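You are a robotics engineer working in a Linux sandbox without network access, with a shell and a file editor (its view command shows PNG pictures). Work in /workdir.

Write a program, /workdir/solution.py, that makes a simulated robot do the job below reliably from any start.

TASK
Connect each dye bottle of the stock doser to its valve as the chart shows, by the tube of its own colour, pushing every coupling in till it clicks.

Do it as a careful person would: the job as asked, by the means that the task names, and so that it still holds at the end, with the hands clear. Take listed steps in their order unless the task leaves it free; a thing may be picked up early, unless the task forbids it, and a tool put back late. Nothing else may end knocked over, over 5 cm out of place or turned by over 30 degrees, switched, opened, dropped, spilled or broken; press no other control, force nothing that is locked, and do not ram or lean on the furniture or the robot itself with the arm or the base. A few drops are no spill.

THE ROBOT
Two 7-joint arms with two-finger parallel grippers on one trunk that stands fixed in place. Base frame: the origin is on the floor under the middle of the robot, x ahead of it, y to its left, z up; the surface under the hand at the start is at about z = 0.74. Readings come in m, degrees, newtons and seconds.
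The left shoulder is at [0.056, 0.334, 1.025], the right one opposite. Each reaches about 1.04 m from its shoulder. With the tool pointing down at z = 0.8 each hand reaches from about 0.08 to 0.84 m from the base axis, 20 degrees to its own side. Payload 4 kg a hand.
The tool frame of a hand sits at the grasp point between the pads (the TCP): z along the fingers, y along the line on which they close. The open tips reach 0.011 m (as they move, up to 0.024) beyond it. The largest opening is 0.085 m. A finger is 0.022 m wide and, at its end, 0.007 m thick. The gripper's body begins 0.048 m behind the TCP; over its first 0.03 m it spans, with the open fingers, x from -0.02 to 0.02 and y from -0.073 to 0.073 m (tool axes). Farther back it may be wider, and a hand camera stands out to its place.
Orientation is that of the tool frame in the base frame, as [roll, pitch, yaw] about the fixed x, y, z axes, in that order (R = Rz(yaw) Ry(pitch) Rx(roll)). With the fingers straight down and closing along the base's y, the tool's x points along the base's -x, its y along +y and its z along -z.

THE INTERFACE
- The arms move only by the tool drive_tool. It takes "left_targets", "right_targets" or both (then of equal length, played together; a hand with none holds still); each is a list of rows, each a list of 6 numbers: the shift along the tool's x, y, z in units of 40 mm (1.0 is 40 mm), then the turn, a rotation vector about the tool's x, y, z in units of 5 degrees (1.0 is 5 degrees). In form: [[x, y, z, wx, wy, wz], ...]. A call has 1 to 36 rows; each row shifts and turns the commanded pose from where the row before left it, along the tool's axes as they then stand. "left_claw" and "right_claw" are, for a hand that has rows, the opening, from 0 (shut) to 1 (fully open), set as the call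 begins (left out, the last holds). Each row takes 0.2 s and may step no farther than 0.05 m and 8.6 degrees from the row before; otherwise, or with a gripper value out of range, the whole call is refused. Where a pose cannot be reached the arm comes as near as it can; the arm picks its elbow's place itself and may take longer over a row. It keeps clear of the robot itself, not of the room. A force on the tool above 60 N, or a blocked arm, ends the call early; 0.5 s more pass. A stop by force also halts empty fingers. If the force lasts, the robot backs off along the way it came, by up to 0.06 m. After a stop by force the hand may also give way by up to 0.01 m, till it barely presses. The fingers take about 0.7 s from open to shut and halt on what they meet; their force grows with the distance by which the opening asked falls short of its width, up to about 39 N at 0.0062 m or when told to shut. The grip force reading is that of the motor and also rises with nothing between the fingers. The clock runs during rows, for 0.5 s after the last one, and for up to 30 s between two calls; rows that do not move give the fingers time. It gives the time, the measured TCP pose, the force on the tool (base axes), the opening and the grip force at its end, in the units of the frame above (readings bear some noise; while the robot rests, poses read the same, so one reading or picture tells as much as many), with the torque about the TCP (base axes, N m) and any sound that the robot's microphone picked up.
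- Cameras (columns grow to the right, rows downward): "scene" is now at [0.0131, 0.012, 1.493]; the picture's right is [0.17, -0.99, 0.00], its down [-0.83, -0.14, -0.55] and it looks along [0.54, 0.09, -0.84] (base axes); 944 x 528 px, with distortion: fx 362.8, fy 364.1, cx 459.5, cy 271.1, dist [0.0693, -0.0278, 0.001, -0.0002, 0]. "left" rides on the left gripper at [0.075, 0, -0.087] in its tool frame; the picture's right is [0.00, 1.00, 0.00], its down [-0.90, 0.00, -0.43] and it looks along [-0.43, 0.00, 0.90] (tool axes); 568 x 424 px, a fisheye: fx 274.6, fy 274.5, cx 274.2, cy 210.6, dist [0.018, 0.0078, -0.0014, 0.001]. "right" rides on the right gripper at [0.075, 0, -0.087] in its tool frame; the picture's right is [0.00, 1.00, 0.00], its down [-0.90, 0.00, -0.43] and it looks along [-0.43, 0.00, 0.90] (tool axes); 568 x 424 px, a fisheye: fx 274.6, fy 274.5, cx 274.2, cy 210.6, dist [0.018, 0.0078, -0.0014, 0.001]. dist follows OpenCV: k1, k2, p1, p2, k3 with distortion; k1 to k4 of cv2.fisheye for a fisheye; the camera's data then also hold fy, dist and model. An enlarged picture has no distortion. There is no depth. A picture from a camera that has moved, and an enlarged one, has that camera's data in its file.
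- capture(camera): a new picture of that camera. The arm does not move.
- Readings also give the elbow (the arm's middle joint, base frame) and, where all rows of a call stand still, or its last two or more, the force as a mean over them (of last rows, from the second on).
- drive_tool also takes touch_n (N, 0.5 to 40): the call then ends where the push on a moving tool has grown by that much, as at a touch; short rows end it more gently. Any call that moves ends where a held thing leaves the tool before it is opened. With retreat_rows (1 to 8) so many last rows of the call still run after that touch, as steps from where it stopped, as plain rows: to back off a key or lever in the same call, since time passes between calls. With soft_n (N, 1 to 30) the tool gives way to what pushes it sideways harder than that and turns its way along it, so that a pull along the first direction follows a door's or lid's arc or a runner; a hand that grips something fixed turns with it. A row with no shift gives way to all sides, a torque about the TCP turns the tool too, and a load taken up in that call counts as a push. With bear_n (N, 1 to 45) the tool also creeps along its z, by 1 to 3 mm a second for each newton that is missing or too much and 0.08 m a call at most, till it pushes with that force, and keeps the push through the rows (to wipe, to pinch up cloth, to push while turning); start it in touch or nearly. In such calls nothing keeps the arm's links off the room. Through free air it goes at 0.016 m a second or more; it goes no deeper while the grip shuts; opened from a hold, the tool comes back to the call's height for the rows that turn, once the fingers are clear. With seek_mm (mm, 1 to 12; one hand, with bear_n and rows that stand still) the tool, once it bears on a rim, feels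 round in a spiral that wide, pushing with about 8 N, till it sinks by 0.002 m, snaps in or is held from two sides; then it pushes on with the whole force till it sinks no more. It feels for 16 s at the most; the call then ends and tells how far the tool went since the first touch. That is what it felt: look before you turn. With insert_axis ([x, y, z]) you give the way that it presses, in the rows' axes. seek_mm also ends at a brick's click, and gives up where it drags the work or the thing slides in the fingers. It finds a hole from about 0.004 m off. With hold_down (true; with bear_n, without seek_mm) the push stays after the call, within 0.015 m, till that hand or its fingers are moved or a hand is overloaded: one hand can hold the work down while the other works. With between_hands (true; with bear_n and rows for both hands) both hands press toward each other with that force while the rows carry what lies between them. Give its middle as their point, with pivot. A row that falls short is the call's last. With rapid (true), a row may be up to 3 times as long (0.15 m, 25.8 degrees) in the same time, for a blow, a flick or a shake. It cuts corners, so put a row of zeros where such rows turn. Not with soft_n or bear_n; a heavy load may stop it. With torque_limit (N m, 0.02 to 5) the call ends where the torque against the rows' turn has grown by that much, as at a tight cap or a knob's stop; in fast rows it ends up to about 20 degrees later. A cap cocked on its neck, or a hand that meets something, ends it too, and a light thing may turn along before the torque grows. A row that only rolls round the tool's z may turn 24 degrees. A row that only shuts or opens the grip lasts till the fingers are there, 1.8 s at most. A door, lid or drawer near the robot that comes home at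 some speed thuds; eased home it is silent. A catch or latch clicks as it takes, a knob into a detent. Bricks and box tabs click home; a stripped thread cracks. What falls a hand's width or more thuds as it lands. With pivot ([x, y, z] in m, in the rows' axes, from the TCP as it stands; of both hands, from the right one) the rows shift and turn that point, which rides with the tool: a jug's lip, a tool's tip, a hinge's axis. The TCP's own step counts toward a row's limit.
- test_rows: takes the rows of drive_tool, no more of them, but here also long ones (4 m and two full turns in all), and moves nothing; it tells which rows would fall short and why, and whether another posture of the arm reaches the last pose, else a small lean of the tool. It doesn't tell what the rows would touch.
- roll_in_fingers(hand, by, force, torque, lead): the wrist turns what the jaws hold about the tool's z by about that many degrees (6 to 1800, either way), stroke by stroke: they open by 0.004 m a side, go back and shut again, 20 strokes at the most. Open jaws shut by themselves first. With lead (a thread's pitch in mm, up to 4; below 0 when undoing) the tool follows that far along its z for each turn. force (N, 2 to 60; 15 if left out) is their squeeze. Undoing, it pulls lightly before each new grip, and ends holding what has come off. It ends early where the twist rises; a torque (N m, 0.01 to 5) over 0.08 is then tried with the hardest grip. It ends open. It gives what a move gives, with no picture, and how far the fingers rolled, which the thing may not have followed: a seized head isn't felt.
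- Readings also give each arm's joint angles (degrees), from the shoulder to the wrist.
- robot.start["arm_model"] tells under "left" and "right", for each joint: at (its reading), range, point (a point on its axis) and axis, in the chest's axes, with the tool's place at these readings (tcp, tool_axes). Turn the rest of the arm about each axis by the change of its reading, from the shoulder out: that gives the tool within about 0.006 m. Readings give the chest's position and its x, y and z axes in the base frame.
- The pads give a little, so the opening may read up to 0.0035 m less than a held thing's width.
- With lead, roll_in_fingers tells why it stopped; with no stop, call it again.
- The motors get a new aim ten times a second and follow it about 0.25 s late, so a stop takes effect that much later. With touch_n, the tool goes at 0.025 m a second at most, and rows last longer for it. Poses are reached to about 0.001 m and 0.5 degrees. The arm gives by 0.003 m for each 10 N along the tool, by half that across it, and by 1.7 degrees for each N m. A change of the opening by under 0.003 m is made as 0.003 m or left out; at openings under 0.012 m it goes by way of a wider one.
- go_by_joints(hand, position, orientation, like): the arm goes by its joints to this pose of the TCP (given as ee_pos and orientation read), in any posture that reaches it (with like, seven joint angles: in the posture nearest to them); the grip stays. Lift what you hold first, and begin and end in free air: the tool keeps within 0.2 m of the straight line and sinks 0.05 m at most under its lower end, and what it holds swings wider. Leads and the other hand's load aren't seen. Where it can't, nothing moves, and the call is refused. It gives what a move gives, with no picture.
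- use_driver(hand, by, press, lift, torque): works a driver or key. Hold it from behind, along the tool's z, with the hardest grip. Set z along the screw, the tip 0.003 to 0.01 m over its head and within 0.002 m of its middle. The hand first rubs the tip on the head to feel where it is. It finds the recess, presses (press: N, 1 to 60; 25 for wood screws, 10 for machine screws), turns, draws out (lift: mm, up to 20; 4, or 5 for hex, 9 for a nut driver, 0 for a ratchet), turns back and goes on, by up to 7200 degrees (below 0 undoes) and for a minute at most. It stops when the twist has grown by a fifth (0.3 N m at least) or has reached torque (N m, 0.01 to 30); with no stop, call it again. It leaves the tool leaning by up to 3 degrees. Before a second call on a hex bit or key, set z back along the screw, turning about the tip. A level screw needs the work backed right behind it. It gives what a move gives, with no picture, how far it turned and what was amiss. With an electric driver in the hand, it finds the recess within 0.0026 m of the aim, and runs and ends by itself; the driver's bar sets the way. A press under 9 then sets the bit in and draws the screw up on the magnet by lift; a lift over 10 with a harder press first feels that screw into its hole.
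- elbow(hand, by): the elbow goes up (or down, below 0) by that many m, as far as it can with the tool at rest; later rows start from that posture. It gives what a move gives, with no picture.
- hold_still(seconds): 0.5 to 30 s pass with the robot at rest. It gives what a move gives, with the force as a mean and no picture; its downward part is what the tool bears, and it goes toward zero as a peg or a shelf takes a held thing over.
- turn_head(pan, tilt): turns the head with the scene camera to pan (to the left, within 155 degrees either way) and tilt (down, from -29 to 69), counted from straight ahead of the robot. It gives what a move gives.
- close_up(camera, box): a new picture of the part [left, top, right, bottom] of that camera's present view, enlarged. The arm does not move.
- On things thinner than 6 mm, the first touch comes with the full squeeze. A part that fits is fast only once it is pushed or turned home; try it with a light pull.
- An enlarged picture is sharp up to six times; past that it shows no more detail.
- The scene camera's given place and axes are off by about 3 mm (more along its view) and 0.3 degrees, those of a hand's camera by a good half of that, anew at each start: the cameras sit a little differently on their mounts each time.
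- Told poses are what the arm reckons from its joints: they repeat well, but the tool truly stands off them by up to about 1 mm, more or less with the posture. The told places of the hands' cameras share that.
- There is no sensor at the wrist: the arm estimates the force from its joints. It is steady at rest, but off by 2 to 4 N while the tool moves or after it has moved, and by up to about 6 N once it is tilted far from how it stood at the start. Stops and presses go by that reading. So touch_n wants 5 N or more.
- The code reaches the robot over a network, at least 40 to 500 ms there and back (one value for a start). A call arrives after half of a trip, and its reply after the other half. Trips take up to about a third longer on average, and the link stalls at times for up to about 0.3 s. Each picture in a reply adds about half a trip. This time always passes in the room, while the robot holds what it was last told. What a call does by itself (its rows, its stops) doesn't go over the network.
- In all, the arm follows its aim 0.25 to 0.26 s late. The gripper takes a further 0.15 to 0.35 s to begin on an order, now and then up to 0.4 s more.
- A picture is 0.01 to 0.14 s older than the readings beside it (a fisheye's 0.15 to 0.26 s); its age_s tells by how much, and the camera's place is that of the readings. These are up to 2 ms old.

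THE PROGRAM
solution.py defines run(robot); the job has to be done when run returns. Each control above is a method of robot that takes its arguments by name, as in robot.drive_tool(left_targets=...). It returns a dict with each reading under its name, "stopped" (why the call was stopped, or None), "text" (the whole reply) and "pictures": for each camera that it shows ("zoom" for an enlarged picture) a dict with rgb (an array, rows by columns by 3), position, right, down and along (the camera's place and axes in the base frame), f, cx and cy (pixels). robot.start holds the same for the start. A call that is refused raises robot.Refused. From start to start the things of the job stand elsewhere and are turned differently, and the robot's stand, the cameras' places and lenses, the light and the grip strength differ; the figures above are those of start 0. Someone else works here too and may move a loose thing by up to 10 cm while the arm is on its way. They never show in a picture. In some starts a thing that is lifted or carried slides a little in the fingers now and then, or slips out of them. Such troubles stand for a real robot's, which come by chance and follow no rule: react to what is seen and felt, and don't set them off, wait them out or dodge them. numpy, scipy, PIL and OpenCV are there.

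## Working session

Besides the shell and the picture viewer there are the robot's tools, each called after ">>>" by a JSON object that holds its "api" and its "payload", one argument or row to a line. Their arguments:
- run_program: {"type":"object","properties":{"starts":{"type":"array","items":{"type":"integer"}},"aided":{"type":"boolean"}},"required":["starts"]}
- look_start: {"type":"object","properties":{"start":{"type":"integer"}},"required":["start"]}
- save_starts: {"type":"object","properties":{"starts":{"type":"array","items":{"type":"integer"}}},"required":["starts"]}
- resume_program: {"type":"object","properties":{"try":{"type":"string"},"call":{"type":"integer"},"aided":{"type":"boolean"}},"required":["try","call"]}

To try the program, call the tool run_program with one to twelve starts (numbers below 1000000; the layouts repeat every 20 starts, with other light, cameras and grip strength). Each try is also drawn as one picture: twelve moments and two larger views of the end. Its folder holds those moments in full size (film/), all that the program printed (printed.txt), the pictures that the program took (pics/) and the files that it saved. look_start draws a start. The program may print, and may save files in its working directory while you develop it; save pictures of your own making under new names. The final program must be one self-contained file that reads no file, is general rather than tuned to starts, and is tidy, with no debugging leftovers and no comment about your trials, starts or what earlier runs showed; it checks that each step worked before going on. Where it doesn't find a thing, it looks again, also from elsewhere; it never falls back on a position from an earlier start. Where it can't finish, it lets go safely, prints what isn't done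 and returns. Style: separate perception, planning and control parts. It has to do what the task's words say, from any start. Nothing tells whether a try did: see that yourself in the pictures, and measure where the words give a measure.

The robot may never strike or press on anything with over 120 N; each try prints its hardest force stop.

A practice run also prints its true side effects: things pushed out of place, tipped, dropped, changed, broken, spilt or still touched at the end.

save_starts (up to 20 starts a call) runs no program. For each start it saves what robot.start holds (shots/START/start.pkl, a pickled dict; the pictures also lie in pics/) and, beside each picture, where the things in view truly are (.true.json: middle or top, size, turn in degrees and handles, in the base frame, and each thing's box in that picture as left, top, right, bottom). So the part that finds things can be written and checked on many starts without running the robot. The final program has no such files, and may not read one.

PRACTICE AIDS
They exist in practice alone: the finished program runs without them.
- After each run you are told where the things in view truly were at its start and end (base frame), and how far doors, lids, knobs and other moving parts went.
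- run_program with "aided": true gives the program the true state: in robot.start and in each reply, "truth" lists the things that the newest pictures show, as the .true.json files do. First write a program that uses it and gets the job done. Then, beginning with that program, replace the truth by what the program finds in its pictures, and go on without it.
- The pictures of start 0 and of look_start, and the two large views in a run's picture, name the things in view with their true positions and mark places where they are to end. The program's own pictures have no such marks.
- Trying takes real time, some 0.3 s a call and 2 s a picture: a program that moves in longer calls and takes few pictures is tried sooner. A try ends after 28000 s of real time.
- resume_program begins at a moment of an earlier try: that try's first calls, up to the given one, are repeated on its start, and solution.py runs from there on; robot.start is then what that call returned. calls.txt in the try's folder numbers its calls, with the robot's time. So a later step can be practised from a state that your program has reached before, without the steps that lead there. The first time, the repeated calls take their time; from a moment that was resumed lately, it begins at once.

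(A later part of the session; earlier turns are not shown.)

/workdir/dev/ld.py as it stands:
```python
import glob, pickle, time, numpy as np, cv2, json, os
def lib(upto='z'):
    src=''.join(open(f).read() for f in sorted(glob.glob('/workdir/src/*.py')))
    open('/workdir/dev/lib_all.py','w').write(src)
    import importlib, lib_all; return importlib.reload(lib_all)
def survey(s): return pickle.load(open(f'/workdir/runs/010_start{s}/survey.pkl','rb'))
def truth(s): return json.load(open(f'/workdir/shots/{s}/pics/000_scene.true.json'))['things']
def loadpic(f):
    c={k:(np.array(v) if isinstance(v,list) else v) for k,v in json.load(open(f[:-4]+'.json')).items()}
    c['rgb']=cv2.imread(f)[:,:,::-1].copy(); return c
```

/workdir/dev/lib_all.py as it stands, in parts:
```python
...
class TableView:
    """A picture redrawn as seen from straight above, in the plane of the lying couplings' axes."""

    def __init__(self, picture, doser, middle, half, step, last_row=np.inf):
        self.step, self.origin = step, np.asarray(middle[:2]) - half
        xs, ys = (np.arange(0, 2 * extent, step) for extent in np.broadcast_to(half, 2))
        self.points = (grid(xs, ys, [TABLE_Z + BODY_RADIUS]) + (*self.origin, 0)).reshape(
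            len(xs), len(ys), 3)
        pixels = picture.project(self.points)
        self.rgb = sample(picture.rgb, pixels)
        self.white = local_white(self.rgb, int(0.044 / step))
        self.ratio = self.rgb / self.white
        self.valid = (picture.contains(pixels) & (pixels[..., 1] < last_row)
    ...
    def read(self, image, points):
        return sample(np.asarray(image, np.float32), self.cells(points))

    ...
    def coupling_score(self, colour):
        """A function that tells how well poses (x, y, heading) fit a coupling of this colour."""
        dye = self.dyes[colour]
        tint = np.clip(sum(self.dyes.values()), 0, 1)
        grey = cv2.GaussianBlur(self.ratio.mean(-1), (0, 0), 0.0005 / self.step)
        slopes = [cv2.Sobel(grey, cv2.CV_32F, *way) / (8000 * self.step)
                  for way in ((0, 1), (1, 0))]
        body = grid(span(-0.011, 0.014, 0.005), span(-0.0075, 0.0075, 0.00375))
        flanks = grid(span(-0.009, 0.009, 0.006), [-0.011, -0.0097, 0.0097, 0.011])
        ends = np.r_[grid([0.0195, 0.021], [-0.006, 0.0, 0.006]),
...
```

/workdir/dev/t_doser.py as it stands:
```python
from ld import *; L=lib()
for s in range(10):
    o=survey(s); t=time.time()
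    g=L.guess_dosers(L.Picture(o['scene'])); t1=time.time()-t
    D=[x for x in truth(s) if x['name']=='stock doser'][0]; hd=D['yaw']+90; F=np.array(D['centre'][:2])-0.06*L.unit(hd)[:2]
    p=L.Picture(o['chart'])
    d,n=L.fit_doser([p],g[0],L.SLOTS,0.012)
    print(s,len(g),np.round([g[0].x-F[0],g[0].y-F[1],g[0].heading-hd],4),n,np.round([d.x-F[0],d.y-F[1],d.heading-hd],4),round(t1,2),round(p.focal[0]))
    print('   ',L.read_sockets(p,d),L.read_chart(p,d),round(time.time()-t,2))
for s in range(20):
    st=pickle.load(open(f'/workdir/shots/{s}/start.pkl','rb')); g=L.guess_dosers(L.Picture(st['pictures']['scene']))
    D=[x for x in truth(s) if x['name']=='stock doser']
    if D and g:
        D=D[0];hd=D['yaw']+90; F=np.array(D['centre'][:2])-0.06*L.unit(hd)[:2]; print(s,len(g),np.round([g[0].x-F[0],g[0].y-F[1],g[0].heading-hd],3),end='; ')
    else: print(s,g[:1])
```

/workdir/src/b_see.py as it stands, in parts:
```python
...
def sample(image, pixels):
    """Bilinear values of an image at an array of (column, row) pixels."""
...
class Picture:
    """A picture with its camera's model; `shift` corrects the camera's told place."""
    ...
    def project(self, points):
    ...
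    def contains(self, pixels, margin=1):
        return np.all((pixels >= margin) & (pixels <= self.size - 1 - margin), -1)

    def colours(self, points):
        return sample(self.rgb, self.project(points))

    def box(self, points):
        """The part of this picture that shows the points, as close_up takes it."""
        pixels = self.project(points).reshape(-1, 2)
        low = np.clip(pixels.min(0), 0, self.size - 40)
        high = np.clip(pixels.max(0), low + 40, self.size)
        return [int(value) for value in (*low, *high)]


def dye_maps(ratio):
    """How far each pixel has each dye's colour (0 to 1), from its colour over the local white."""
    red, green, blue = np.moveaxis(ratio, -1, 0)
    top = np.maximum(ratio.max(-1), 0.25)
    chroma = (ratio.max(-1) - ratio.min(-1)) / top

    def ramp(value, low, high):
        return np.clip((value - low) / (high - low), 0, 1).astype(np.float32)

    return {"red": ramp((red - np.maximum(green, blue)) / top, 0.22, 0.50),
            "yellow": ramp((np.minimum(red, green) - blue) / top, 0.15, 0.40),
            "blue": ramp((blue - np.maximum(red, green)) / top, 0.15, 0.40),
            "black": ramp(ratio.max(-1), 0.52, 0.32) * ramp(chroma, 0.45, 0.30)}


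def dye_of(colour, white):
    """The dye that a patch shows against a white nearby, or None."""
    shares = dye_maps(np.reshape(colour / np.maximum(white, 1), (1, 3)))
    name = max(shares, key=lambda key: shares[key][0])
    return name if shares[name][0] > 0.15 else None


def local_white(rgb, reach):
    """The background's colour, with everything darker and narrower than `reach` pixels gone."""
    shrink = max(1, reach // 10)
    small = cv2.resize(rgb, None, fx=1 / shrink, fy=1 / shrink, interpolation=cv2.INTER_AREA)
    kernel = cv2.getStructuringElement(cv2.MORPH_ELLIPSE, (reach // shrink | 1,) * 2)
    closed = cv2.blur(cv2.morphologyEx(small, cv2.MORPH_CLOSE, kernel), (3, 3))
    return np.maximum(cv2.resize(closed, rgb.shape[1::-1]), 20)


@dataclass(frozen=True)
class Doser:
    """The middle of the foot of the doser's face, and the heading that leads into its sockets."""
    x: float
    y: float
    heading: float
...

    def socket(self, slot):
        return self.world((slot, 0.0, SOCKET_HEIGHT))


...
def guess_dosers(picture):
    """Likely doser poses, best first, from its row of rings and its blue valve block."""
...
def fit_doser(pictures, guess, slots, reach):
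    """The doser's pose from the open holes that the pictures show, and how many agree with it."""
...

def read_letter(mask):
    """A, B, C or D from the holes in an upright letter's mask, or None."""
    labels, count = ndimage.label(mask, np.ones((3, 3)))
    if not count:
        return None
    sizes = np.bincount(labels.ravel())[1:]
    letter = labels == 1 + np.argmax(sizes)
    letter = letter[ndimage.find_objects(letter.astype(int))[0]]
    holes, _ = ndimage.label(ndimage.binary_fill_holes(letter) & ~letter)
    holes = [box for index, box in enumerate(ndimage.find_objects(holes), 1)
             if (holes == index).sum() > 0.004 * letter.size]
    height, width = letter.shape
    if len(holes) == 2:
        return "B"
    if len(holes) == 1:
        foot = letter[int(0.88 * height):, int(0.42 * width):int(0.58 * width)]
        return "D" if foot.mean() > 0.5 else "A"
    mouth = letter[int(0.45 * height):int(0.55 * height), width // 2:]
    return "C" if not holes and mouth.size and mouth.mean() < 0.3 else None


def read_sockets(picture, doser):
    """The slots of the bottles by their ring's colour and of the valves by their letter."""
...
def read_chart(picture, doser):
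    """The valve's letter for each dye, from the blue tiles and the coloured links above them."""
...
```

View /workdir/view/t.png

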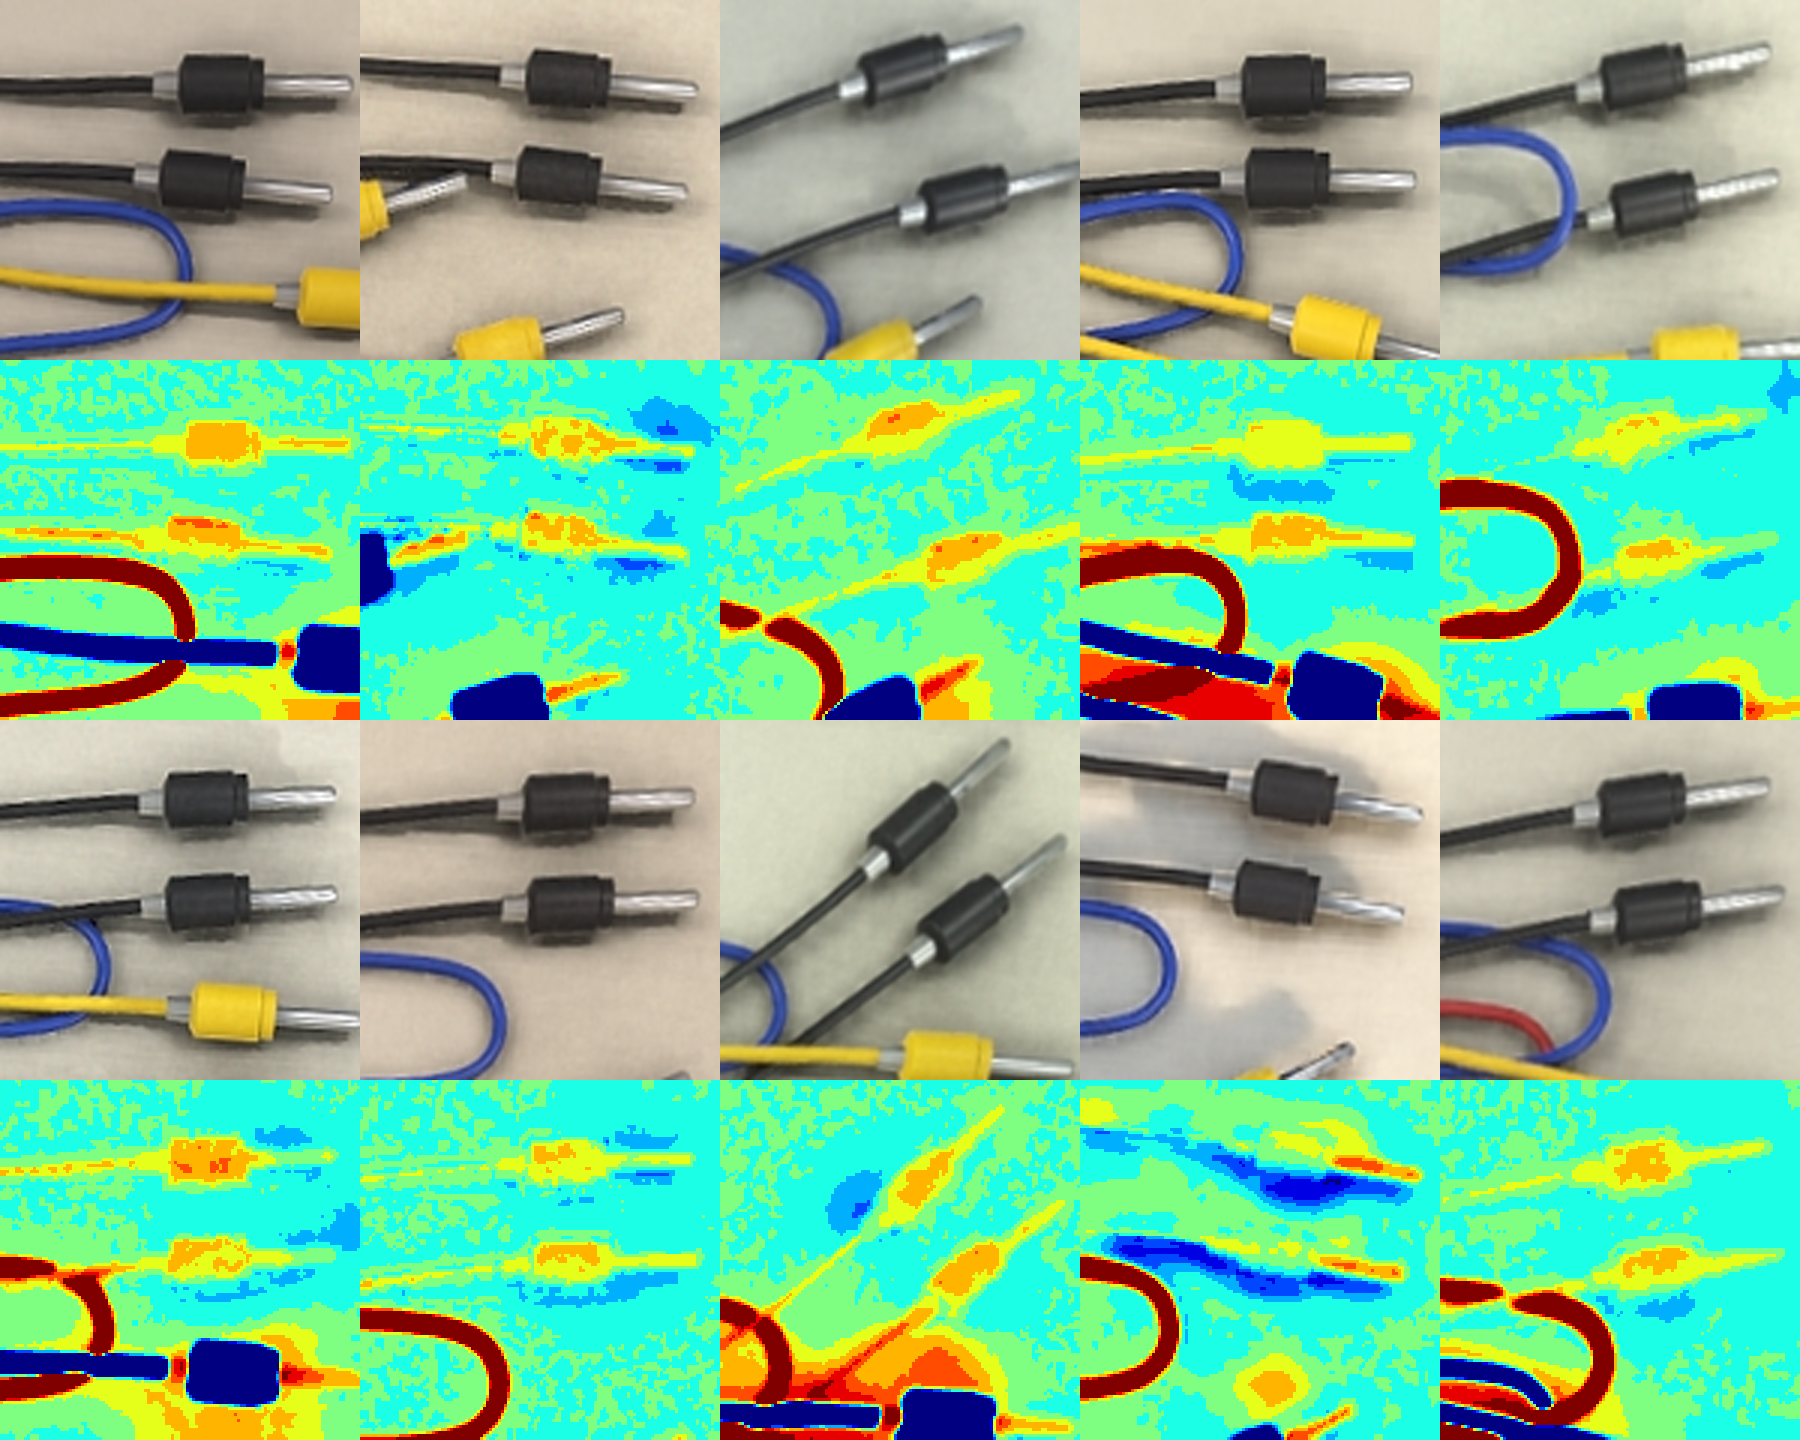

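```bash
cd /workdir && python - <<'EOF'
import re
p='src/b_see.py'; s=open(p).read()
old=s[s.index('def local_white'):s.index('@dataclass(frozen=True)\nclass Doser')]
new='''def local_white(rgb, reach):
    """The background's colour, with everything darker and narrower than `reach` pixels gone."""
    shrink = max(1, reach // 14)
    small = cv2.resize(rgb, None, fx=1 / shrink, fy=1 / shrink, interpolation=cv2.INTER_AREA) + 1
    kernel = cv2.getStructuringElement(cv2.MORPH_ELLIPSE, (reach // shrink | 1,) * 2)
    lowest = small.min(-1, keepdims=True)
    level = cv2.blur(cv2.morphologyEx(lowest, cv2.MORPH_CLOSE, kernel), (3, 3))[..., None]
    plain = np.minimum(lowest / level, 1) ** 12 + 1e-9
    hue = cv2.GaussianBlur(np.concatenate([small / lowest * plain, plain], -1), (0, 0),
                           reach / shrink / 5)
    return np.maximum(cv2.resize(level * hue[..., :3] / hue[..., 3:], rgb.shape[1::-1]), 20)


'''
s=s.replace(old,new)
s=s.replace('"black": ramp(ratio.max(-1), 0.52, 0.32) * ramp(chroma, 0.45, 0.30)}','"black": ramp(ratio.max(-1), 0.66, 0.42) * ramp(chroma, 0.45, 0.30)}')
open(p,'w').write(s)
EOF
cd dev && python t_doser.py && python t_coup.py
```

```text
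0 11 [0.0062 0.0073 0.    ] 8 [ 0.0034  0.0062 -0.5331] 0.38 1244
    {'red': 0.21, 'yellow': 0.158, 'blue': 0.106, 'black': 0.054, 'A': -0.0655, 'B': -0.1135, 'C': -0.1615, 'D': -0.2095} {'blue': 'D', 'black': 'B', 'yellow': 'A', 'red': 'C'} 0.61
1 11 [-0.0004 -0.0031  0.25  ] 8 [-0.0013 -0.0033  0.3652] 0.4 1077
    {'red': 0.21, 'yellow': 0.158, 'blue': 0.106, 'black': 0.054, 'A': -0.0655, 'B': -0.1135, 'C': -0.1615, 'D': -0.2095} {'blue': 'D', 'black': 'B', 'yellow': 'A', 'red': 'C'} 0.61
2 18 [0.0018 0.0066 0.75  ] 7 [-0.0004  0.0058  0.037 ] 0.38 1006
    {'red': 0.21, 'yellow': 0.158, 'blue': 0.106, 'black': 0.054, 'A': -0.0655, 'B': -0.1135, 'C': -0.1615, 'D': -0.2095} {'blue': 'D', 'red': 'C', 'yellow': 'A', 'black': 'B'} 0.57
3 6 [ 0.0012  0.0021 -0.25  ] 8 [-0.0011  0.0019 -0.4504] 0.36 1332
    {'red': 0.21, 'yellow': 0.158, 'blue': 0.106, 'black': 0.054, 'A': -0.0655, 'B': -0.1135, 'C': -0.1615, 'D': -0.2095} {'blue': 'D', 'black': 'B', 'yellow': 'A', 'red': 'C'} 0.55
4 11 [-0.0005 -0.0049 -0.25  ] 8 [-0.0011 -0.0061 -0.0431] 0.37 985
    {'red': 0.21, 'yellow': 0.158, 'blue': 0.106, 'black': 0.054, 'A': -0.0655, 'B': -0.1135, 'C': -0.1615, 'D': -0.2095} {'blue': 'D', 'red': 'C', 'yellow': 'A', 'black': 'B'} 0.58
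5 14 [-0.0002  0.0039  0.    ] 8 [-0.0016  0.0042 -0.1442] 0.35 1172
    {'red': 0.21, 'yellow': 0.158, 'blue': 0.106, 'black': 0.054, 'A': -0.0655, 'B': -0.1135, 'C': -0.1615, 'D': -0.2095} {'blue': 'D', 'black': 'B', 'yellow': 'A', 'red': 'C'} 0.53
6 16 [ 0.0046  0.0053 -0.25  ] 8 [ 0.002   0.0045 -0.7405] 0.4 1201
    {'red': 0.21, 'yellow': 0.158, 'blue': 0.106, 'black': 0.054, 'A': -0.0655, 'B': -0.1135, 'C': -0.1615, 'D': -0.2095} {'blue': 'D', 'red': 'C', 'yellow': 'A', 'black': 'B'} 0.6
7 13 [ 0.0042 -0.0001  0.    ] 8 [ 2.000e-03 -3.000e-04 -4.529e-01] 0.35 1185
    {'red': 0.21, 'yellow': 0.158, 'blue': 0.106, 'black': 0.054, 'A': -0.0655, 'B': -0.1135, 'C': -0.1615, 'D': -0.2095} {'blue': 'D', 'black': 'B', 'yellow': 'A', 'red': 'C'} 0.53
8 11 [-0.0043  0.0008  0.    ] 8 [-0.0057  0.0003 -0.1978] 0.37 995
    {'red': 0.21, 'yellow': 0.158, 'blue': 0.106, 'black': 0.054, 'A': -0.0655, 'B': -0.1135, 'C': -0.1615, 'D': -0.2095} {'blue': 'D', 'red': 'C', 'yellow': 'A', 'black': 'B'} 0.56
9 13 [ 0.0097 -0.0005  0.    ] 8 [ 0.0083 -0.0018 -0.0665] 0.38 1073
    {'red': 0.21, 'yellow': 0.158, 'blue': 0.106, 'black': 0.054, 'A': -0.0655, 'B': -0.1135, 'C': -0.1615, 'D': -0.2095} {'blue': 'D', 'black': 'B', 'yellow': 'A', 'red': 'C'} 0.57
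0 10 [ 0.004  0.007 -0.75 ]; 1 9 [ 0.    -0.003  0.75 ]; 2 14 [0.001 0.007 0.75 ]; 3 9 [-0.002  0.003 -0.5  ]; 4 10 [ 0.003 -0.005 -0.25 ]; 5 12 [-0.001  0.005 -0.25 ]; 6 12 [ 0.005  0.005 -0.5  ]; 7 13 [ 0.004 -0.     0.   ]; 8 12 [-0.004  0.     0.   ]; 9 8 [0.01  0.001 0.25 ]; 10 8 [0.002 0.003 0.75 ]; 11 13 [ 0.002  0.001 -0.5  ]; 12 8 [ 0.005 -0.     0.   ]; 13 9 [0.008 0.    0.75 ]; 14 5 [-0.002 -0.001  0.75 ]; 15 6 [ 0.007  0.003 -0.5  ]; 16 [Doser(x=np.float64(0.648372514254193), y=np.float64(-0.1906645515249789), heading=np.float64(8.75))]
17 10 [-0.005  0.003 -0.75 ]; 18 8 [-1.10e-02 -2.00e-03 -2.25e+00]; 19 8 [-0.008  0.004 -2.5  ]; 0 8 8 ['red 1.50 3 L545', 'red 1.47 2 L545', 'yel 1.40 2 L545', 'yel 1.36 2 L545', 'blu 1.43 1 L555', 'blu 1.44 2 L555', 'bla 1.17 2 L565', 'bla 1.17 2 L570'] 1.8
1 8 8 ['red 1.50 2 L540', 'red 1.50 2 L545', 'yel 1.46 2 L540', 'yel 1.38 2 L535', 'blu 1.32 2 L90', 'blu 1.34 2 L240', 'bla 1.21 2 L560', 'bla 1.24 2 L560'] 1.3
2 7 7 ['red 1.41 4 L550', 'red 1.43 5 L600', 'yel 1.39 3 L545', 'yel 1.36 4 L545', 'blu 1.41 5 L535', 'blu 1.41 5 L535', 'bla 1.12 3 L555', 'bla 1.05 2 L560'] 1.9
3 8 8 ['red 1.49 3 L540', 'red 1.45 3 L545', 'yel 1.31 1 L600', 'yel 1.29 2 L535', 'blu 1.29 1 L545', 'blu 1.28 3 L565', 'bla 1.15 2 L565', 'bla 1.15 3 L565'] 1.5
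4 8 8 ['red 1.46 2 L545', 'red 1.46 1 L600', 'yel 1.39 1 L540', 'yel 1.36 1 L540', 'blu 1.43 1 L550', 'blu 1.39 1 L555', 'bla 1.22 1 L555', 'bla 1.07 1 L560'] 1.7
5 8 8 ['red 1.51 2 L540', 'red 1.50 3 L540', 'yel 1.44 2 L535', 'yel 1.40 1 L535', 'blu 1.49 2 L545', 'blu 1.46 2 L545', 'bla 1.20 2 L560', 'bla 1.23 2 L560'] 1.5
6 8 8 ['red 1.48 1 L540', 'red 1.50 2 L540', 'yel 1.46 0 L545', 'yel 1.46 1 L545', 'blu 1.43 1 L540', 'blu 1.40 1 L540', 'bla 1.17 1 L200', 'bla 1.16 1 L570'] 1.5
7 8 8 ['red 1.51 1 L540', 'red 1.49 1 L540', 'yel 1.43 2 L545', 'yel 1.37 1 L540', 'blu 1.47 1 L540', 'blu 1.46 1 L545', 'bla 1.19 1 L545', 'bla 1.18 3 L545'] 1.3
8 8 8 ['red 1.48 2 L540', 'red 1.43 2 L540', 'yel 1.48 1 L540', 'yel 1.45 2 L540', 'blu 1.44 3 L540', 'blu 1.40 3 L540', 'bla 1.43 2 L535', 'bla 1.41 2 L535'] 1.4
9 8 8 ['red 1.47 1 L545', 'red 1.46 2 L545', 'yel 1.39 2 L545', 'yel 1.34 2 L545', 'blu 1.40 2 L545', 'blu 1.38 1 L545', 'bla 1.19 2 L295', 'bla 1.18 0 L170'] 1.3[ WARN:0@25.065] global loadsave.cpp:1063 imwrite_ Unsupported depth image for selected encoder is fallbacked to CV_8U.
```

View /workdir/view/t.png

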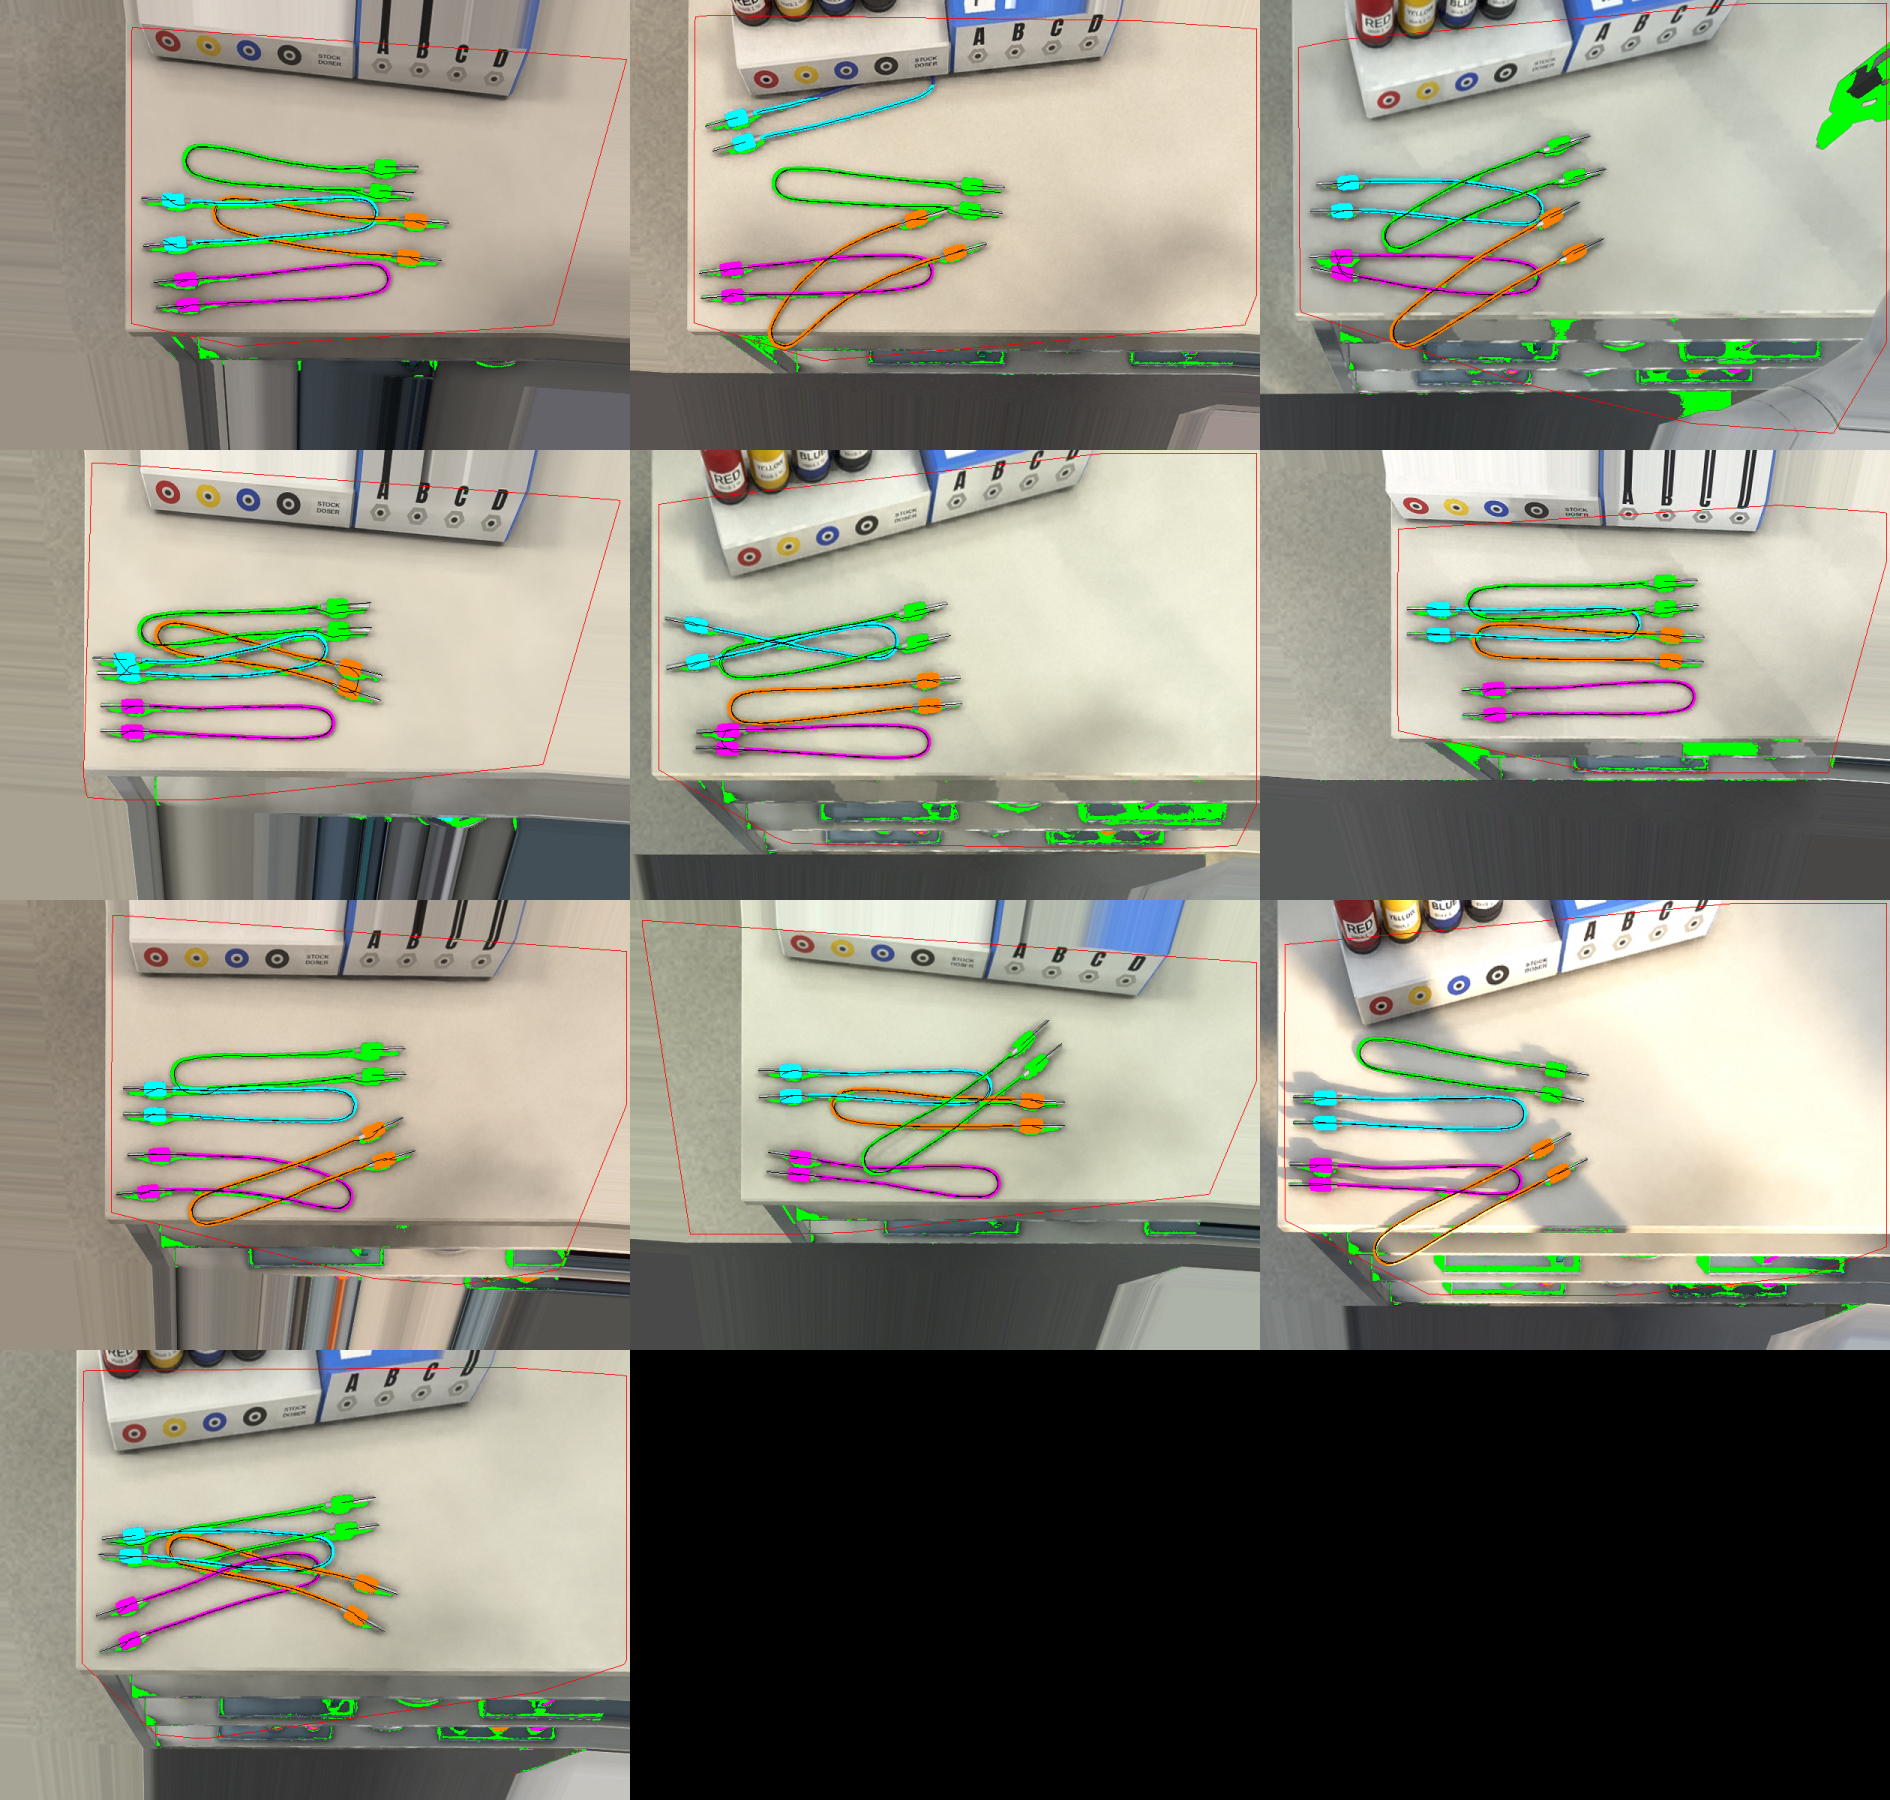

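```bash
cd /workdir && cat > src/a_head.py <<'EOF'
"""Connect each dye bottle of the stock doser to its valve, as the chart shows.

Perception finds the doser, the chart, the couplings and the tubes in the pictures.
Planning picks grasps, places and paths.  Control moves the arms and checks each step.
Lengths are in metres, angles in degrees.
"""
from collections import Counter
from dataclasses import dataclass, replace

import cv2
import numpy as np
from scipy import ndimage
from scipy.optimize import least_squares
from scipy.spatial.transform import Rotation

UP = np.array([0.0, 0.0, 1.0])
TABLE_Z = 0.74
SIDES = {"left": 1, "right": -1}
COLOURS = ("red", "yellow", "blue", "black")

# The doser, in its own frame: to the left along its face, out from its face, up from the table.
BOTTLE_SLOTS = (0.210, 0.158, 0.106, 0.054)
VALVE_SLOTS = (-0.0655, -0.1135, -0.1615, -0.2095)
SLOTS = BOTTLE_SLOTS + VALVE_SLOTS
SOCKET_HEIGHT = 0.033
DOSER_BOXES = (
    ((-0.030, -0.120, 0.0), (0.240, 0.0, 0.068)),
    ((0.025, -0.115, 0.0), (0.240, -0.050, 0.146)),
    ((-0.240, -0.120, 0.0), (-0.028, 0.0, 0.092)),
    ((-0.230, -0.105, 0.0), (-0.045, -0.050, 0.116)),
    ((-0.300, -0.400, 0.0), (0.300, -0.130, 0.290)),
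)

# A coupling, measured along its axis from the middle of its body toward the pin.
BODY_RADIUS = 0.0085
FERRULE_RADIUS = 0.004
PIN_RADIUS = 0.003
FERRULE_END = -0.0215
BODY_REAR = -0.0135
BODY_FRONT = 0.0165
PIN_TIP = 0.0445
TUBE_RADIUS = 0.0025
TUBE_LENGTH = 0.53

# The gripper, in its tool frame, at narrow openings.
FULL_OPENING = 0.085
USUAL_OPENING = 0.030
FINGER_TIP = 0.024
PAD_HALF_WIDTH = 0.011
PAD_THICKNESS = 0.0075
BACKING_THICKNESS = 0.014
BACKING_SETBACK = 0.006


class Trouble(Exception):
    """A step did not work out."""


def unit(heading):
    """The level unit vector of a heading."""
    angle = np.radians(heading)
    return np.stack([np.cos(angle), np.sin(angle), np.zeros_like(angle)], -1)


def wrap(angle):
    return (angle + 180.0) % 360.0 - 180.0


def heading_of(vector):
    return float(np.degrees(np.arctan2(vector[1], vector[0])))


def level_distance(one, other):
    return np.linalg.norm(np.asarray(one)[..., :2] - np.asarray(other)[..., :2], axis=-1)


def grid(*axes):
    """All combinations of the given values, one in each row."""
    return np.stack(np.meshgrid(*axes, indexing="ij"), -1).reshape(-1, len(axes))


def span(low, high, step):
    return np.linspace(low, high, int(round((high - low) / step)) + 1)


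def ramp(value, low, high):
    return np.clip((value - low) / (high - low), 0, 1).astype(np.float32)


def climb(score, start, steps, rounds=4):
    """Maximise a vectorised score on ever finer grids round the best point so far."""
    best, steps = np.array(start, float), np.array(steps, float)
    offsets = grid(*[np.arange(-2.0, 3.0)] * len(best))
    for _ in range(rounds):
        trials = best + offsets * steps
        values = score(trials)
        best, steps = trials[np.argmax(values)], steps / 2
    return best, float(values.max())


@dataclass(frozen=True)
class Pose:
    """A hand: its TCP, the heading of a held pin, and the fingers' lean toward that heading."""
    position: np.ndarray
    heading: float
    lean: float = 0.0

    @property
    def axes(self):
        turn = Rotation.from_euler("yz", (-self.lean, self.heading), degrees=True)
        return turn.as_matrix() * (-1, 1, -1)

    def world(self, local):
        return self.position + np.asarray(local) @ self.axes.T

    def moved(self, by):
        return replace(self, position=self.position + by)

    def raised_to(self, height):
        return self.moved((height - self.position[2]) * UP)


@dataclass(frozen=True)
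class Hold:
    """How a coupling sits in a hand: its middle in the tool frame, and the lean that levels it."""
    offset: np.ndarray
    lean: float

    def pose_for(self, centre, heading):
        """The hand's pose that puts the coupling level at this place."""
        pose = Pose(np.asarray(centre), heading, self.lean)
        return pose.moved(-pose.axes @ self.offset)


EOF
python - <<'EOF'
p='/workdir/src/b_see.py'; s=open(p).read()
s=s.replace('''
    def ramp(value, low, high):
        return np.clip((value - low) / (high - low), 0, 1).astype(np.float32)

    return {"red"''','''    return {"red"''')
s=s.replace('''    def socket(self, slot):
        return self.world((slot, 0.0, SOCKET_HEIGHT))
''','''    def socket(self, slot, out=0.0):
        return self.world((slot, out, SOCKET_HEIGHT))

    def corners(self, box):
        return self.world(grid(*zip(*box)))


def plug_box(slot):
    """The room that a plugged coupling takes, in the doser's frame."""
    return ((slot - BODY_RADIUS, 0.0, SOCKET_HEIGHT - BODY_RADIUS),
            (slot + BODY_RADIUS, BODY_FRONT - FERRULE_END, SOCKET_HEIGHT + BODY_RADIUS))
''')
s=s.replace('''def read_letter(mask):''','''def plugged_dye(picture, doser, slot):
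    """The dye of a coupling that stands out from a socket, or None."""
    body = grid(slot + span(-0.003, 0.003, 0.002), span(0.012, 0.022, 0.002), [SOCKET_HEIGHT])
    table = grid(slot + span(-0.03, 0.03, 0.004), span(0.02, 0.08, 0.01), [0.0])
    return dye_of(np.median(picture.colours(doser.world(body)), 0),
                  np.percentile(picture.colours(doser.world(table)), 60, 0))


def read_letter(mask):''')
open(p,'w').write(s)
EOF
cat > src/c_see.py <<'EOF'
@dataclass(frozen=True, eq=False)
class Coupling:
    """A coupling: the middle of its body and the heading of its pin."""
    colour: str
    centre: np.ndarray
    heading: float
    score: float = 1.0

    def at(self, along, aside=0.0):
        return (self.centre + np.multiply.outer(along, unit(self.heading))
                + np.multiply.outer(aside, unit(self.heading + 90)))

    def local(self, points):
        """How far points lie along its axis and beside it."""
        offset = np.asarray(points)[..., :2] - self.centre[:2]
        return offset @ unit(self.heading)[:2], offset @ unit(self.heading + 90)[:2]

    def top(self, points):
        """The height of its upper side over the table at these points, zero beside it."""
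        along, aside = self.local(points)
        radius = np.select([along < FERRULE_END, along < BODY_REAR, along < BODY_FRONT,
                            along < PIN_TIP], [0, FERRULE_RADIUS, BODY_RADIUS, PIN_RADIUS])
        depth = radius ** 2 - aside ** 2
        return np.where(depth > 0, BODY_RADIUS + np.sqrt(np.abs(depth)), 0.0)


class TableView:
    """A picture redrawn as seen from straight above, in the plane of the lying couplings' axes.

    `blockers` are sets of points whose hulls hide the table from the camera.
    """
    LEVEL = TABLE_Z + BODY_RADIUS

    def __init__(self, picture, middle, half, step, blockers):
        self.camera = picture.position
        self.step, self.origin = step, np.asarray(middle[:2]) - half
        xs, ys = (np.arange(0, 2 * extent, step) for extent in np.broadcast_to(half, 2))
        self.points = (grid(xs, ys, [self.LEVEL]) + (*self.origin, 0)).reshape(len(xs), len(ys), 3)
        pixels = picture.project(self.points)
        self.rgb = sample(picture.rgb, pixels)
        white = local_white(self.rgb, int(0.044 / step))
        self.ratio = self.rgb / white
        self.valid = picture.contains(pixels) & ~self._hidden(blockers)
        lit = white.max(-1) > 0.3 * np.median(white.max(-1)[self.valid])
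        self.dyes = {colour: share * (self.valid & lit)
                     for colour, share in dye_maps(self.ratio).items()}

    def _hidden(self, blockers):
        hidden = np.zeros(self.rgb.shape[:2], np.uint8)
        for points in blockers:
            lowered = np.minimum(points, (np.inf, np.inf, self.camera[2] - 0.02))
            outline = self.cells(self.along_rays(lowered, self.LEVEL))
            cv2.fillConvexPoly(hidden, cv2.convexHull(np.int32(outline)), 1)
        return cv2.dilate(hidden, np.ones((int(0.008 / self.step) | 1,) * 2, np.uint8)) > 0

    def along_rays(self, points, height):
        """Where the camera's rays through these points pass a given height."""
        rays = points - self.camera
        return self.camera + rays * (height - self.camera[2]) / rays[..., 2:]

    def cells(self, points):
        return ((np.asarray(points)[..., :2] - self.origin) / self.step)[..., ::-1]

    def read(self, image, points):
        return sample(np.asarray(image, np.float32), self.cells(points))

    def coupling_score(self, colour):
        """A function that tells how well poses (x, y, heading) fit a coupling of this colour."""
        dye = self.dyes[colour]
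        tint = np.clip(sum(self.dyes.values()), 0, 1)
        grey = cv2.GaussianBlur(self.ratio.mean(-1), (0, 0), 0.0005 / self.step)
        slopes = [cv2.Sobel(grey, cv2.CV_32F, *way) / (8000 * self.step)
                  for way in ((0, 1), (1, 0))]
        body = grid(span(-0.011, 0.014, 0.005), span(-0.0075, 0.0075, 0.00375))
        flanks = grid(span(-0.009, 0.009, 0.006), [-0.011, -0.0097, 0.0097, 0.011])
        ends = np.r_[grid([0.0195, 0.021], [-0.006, 0.0, 0.006]),
                     grid([-0.0165, -0.018], [-0.007, 0.007]), [(-0.0185, 0.0)] * 2]
        pin = grid(span(0.023, 0.043, 0.004), [0.0])
        pin_sides = grid(span(0.023, 0.041, 0.003), [-0.003, -0.001, 0.001, 0.003])
        tube = grid(span(-0.037, -0.025, 0.004), [-0.001, 0.001])

        def score(poses):
            ahead, left = unit(poses[:, 2])[:, None, :2], unit(poses[:, 2] + 90)[:, None, :2]

            def values(image, model):
                return self.read(image, poses[:, None, :2] + model[:, :1] * ahead
                                 + model[:, 1:] * left)

            sideways = sum(values(slope, pin_sides) * left[..., axis]
                           for axis, slope in enumerate(slopes))
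            streaks = np.abs(np.median(sideways.reshape(len(poses), -1, 4), 1)).mean(1)
            return (values(dye, body).mean(1) - 0.45 * values(dye, flanks).mean(1)
                    - 0.45 * values(dye, ends).mean(1) + 0.3 * values(dye, tube).mean(1)
                    - 0.2 * values(tint, pin).mean(1) + 0.25 * np.minimum(streaks / 0.08, 1))

        return score

    def couplings(self, colour, count):
        """Up to `count` couplings of a colour that lie in view, best first."""
        filled = cv2.GaussianBlur(self.dyes[colour], (0, 0), 0.004 / self.step)
        stride = max(1, round(0.002 / self.step))
        filled, points = filled[::stride, ::stride].ravel(), self.points[::stride, ::stride]
        order = np.argsort(-filled)[:min(1500, (filled > 0.6).sum())]
        if not len(order) or not count:
            return []
        score = self.coupling_score(colour)
        turns = np.arange(-180.0, 180.0, 10.0)
        poses = np.c_[np.repeat(points.reshape(-1, 3)[order, :2], len(turns), 0),
                      np.tile(turns, len(order))]
        values = score(poses)
        found = []
        while len(found) < count and values.max() > 0.6:
            first = np.argmax(values)
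            pose, value = climb(score, poses[first], (0.001, 0.001, 3.0), 3)
            coupling = Coupling(colour, np.r_[pose[:2], self.LEVEL], wrap(pose[2]), value)
            along, aside = coupling.local(poses)
            values[first] = values[(np.abs(along) < 0.024) & (np.abs(aside) < 0.013)] = 0
            if value > 0.8:
                found.append(coupling)
        return found

    def trace(self, coupling):
        """Points 5 mm apart along the tube that leaves a coupling, as far as it can be followed."""
        dye = cv2.GaussianBlur(self.dyes[coupling.colour], (0, 0), 0.0012 / self.step)
        others = np.float32(sum(share for colour, share in self.dyes.items()
                                if colour != coupling.colour) > 0.5)
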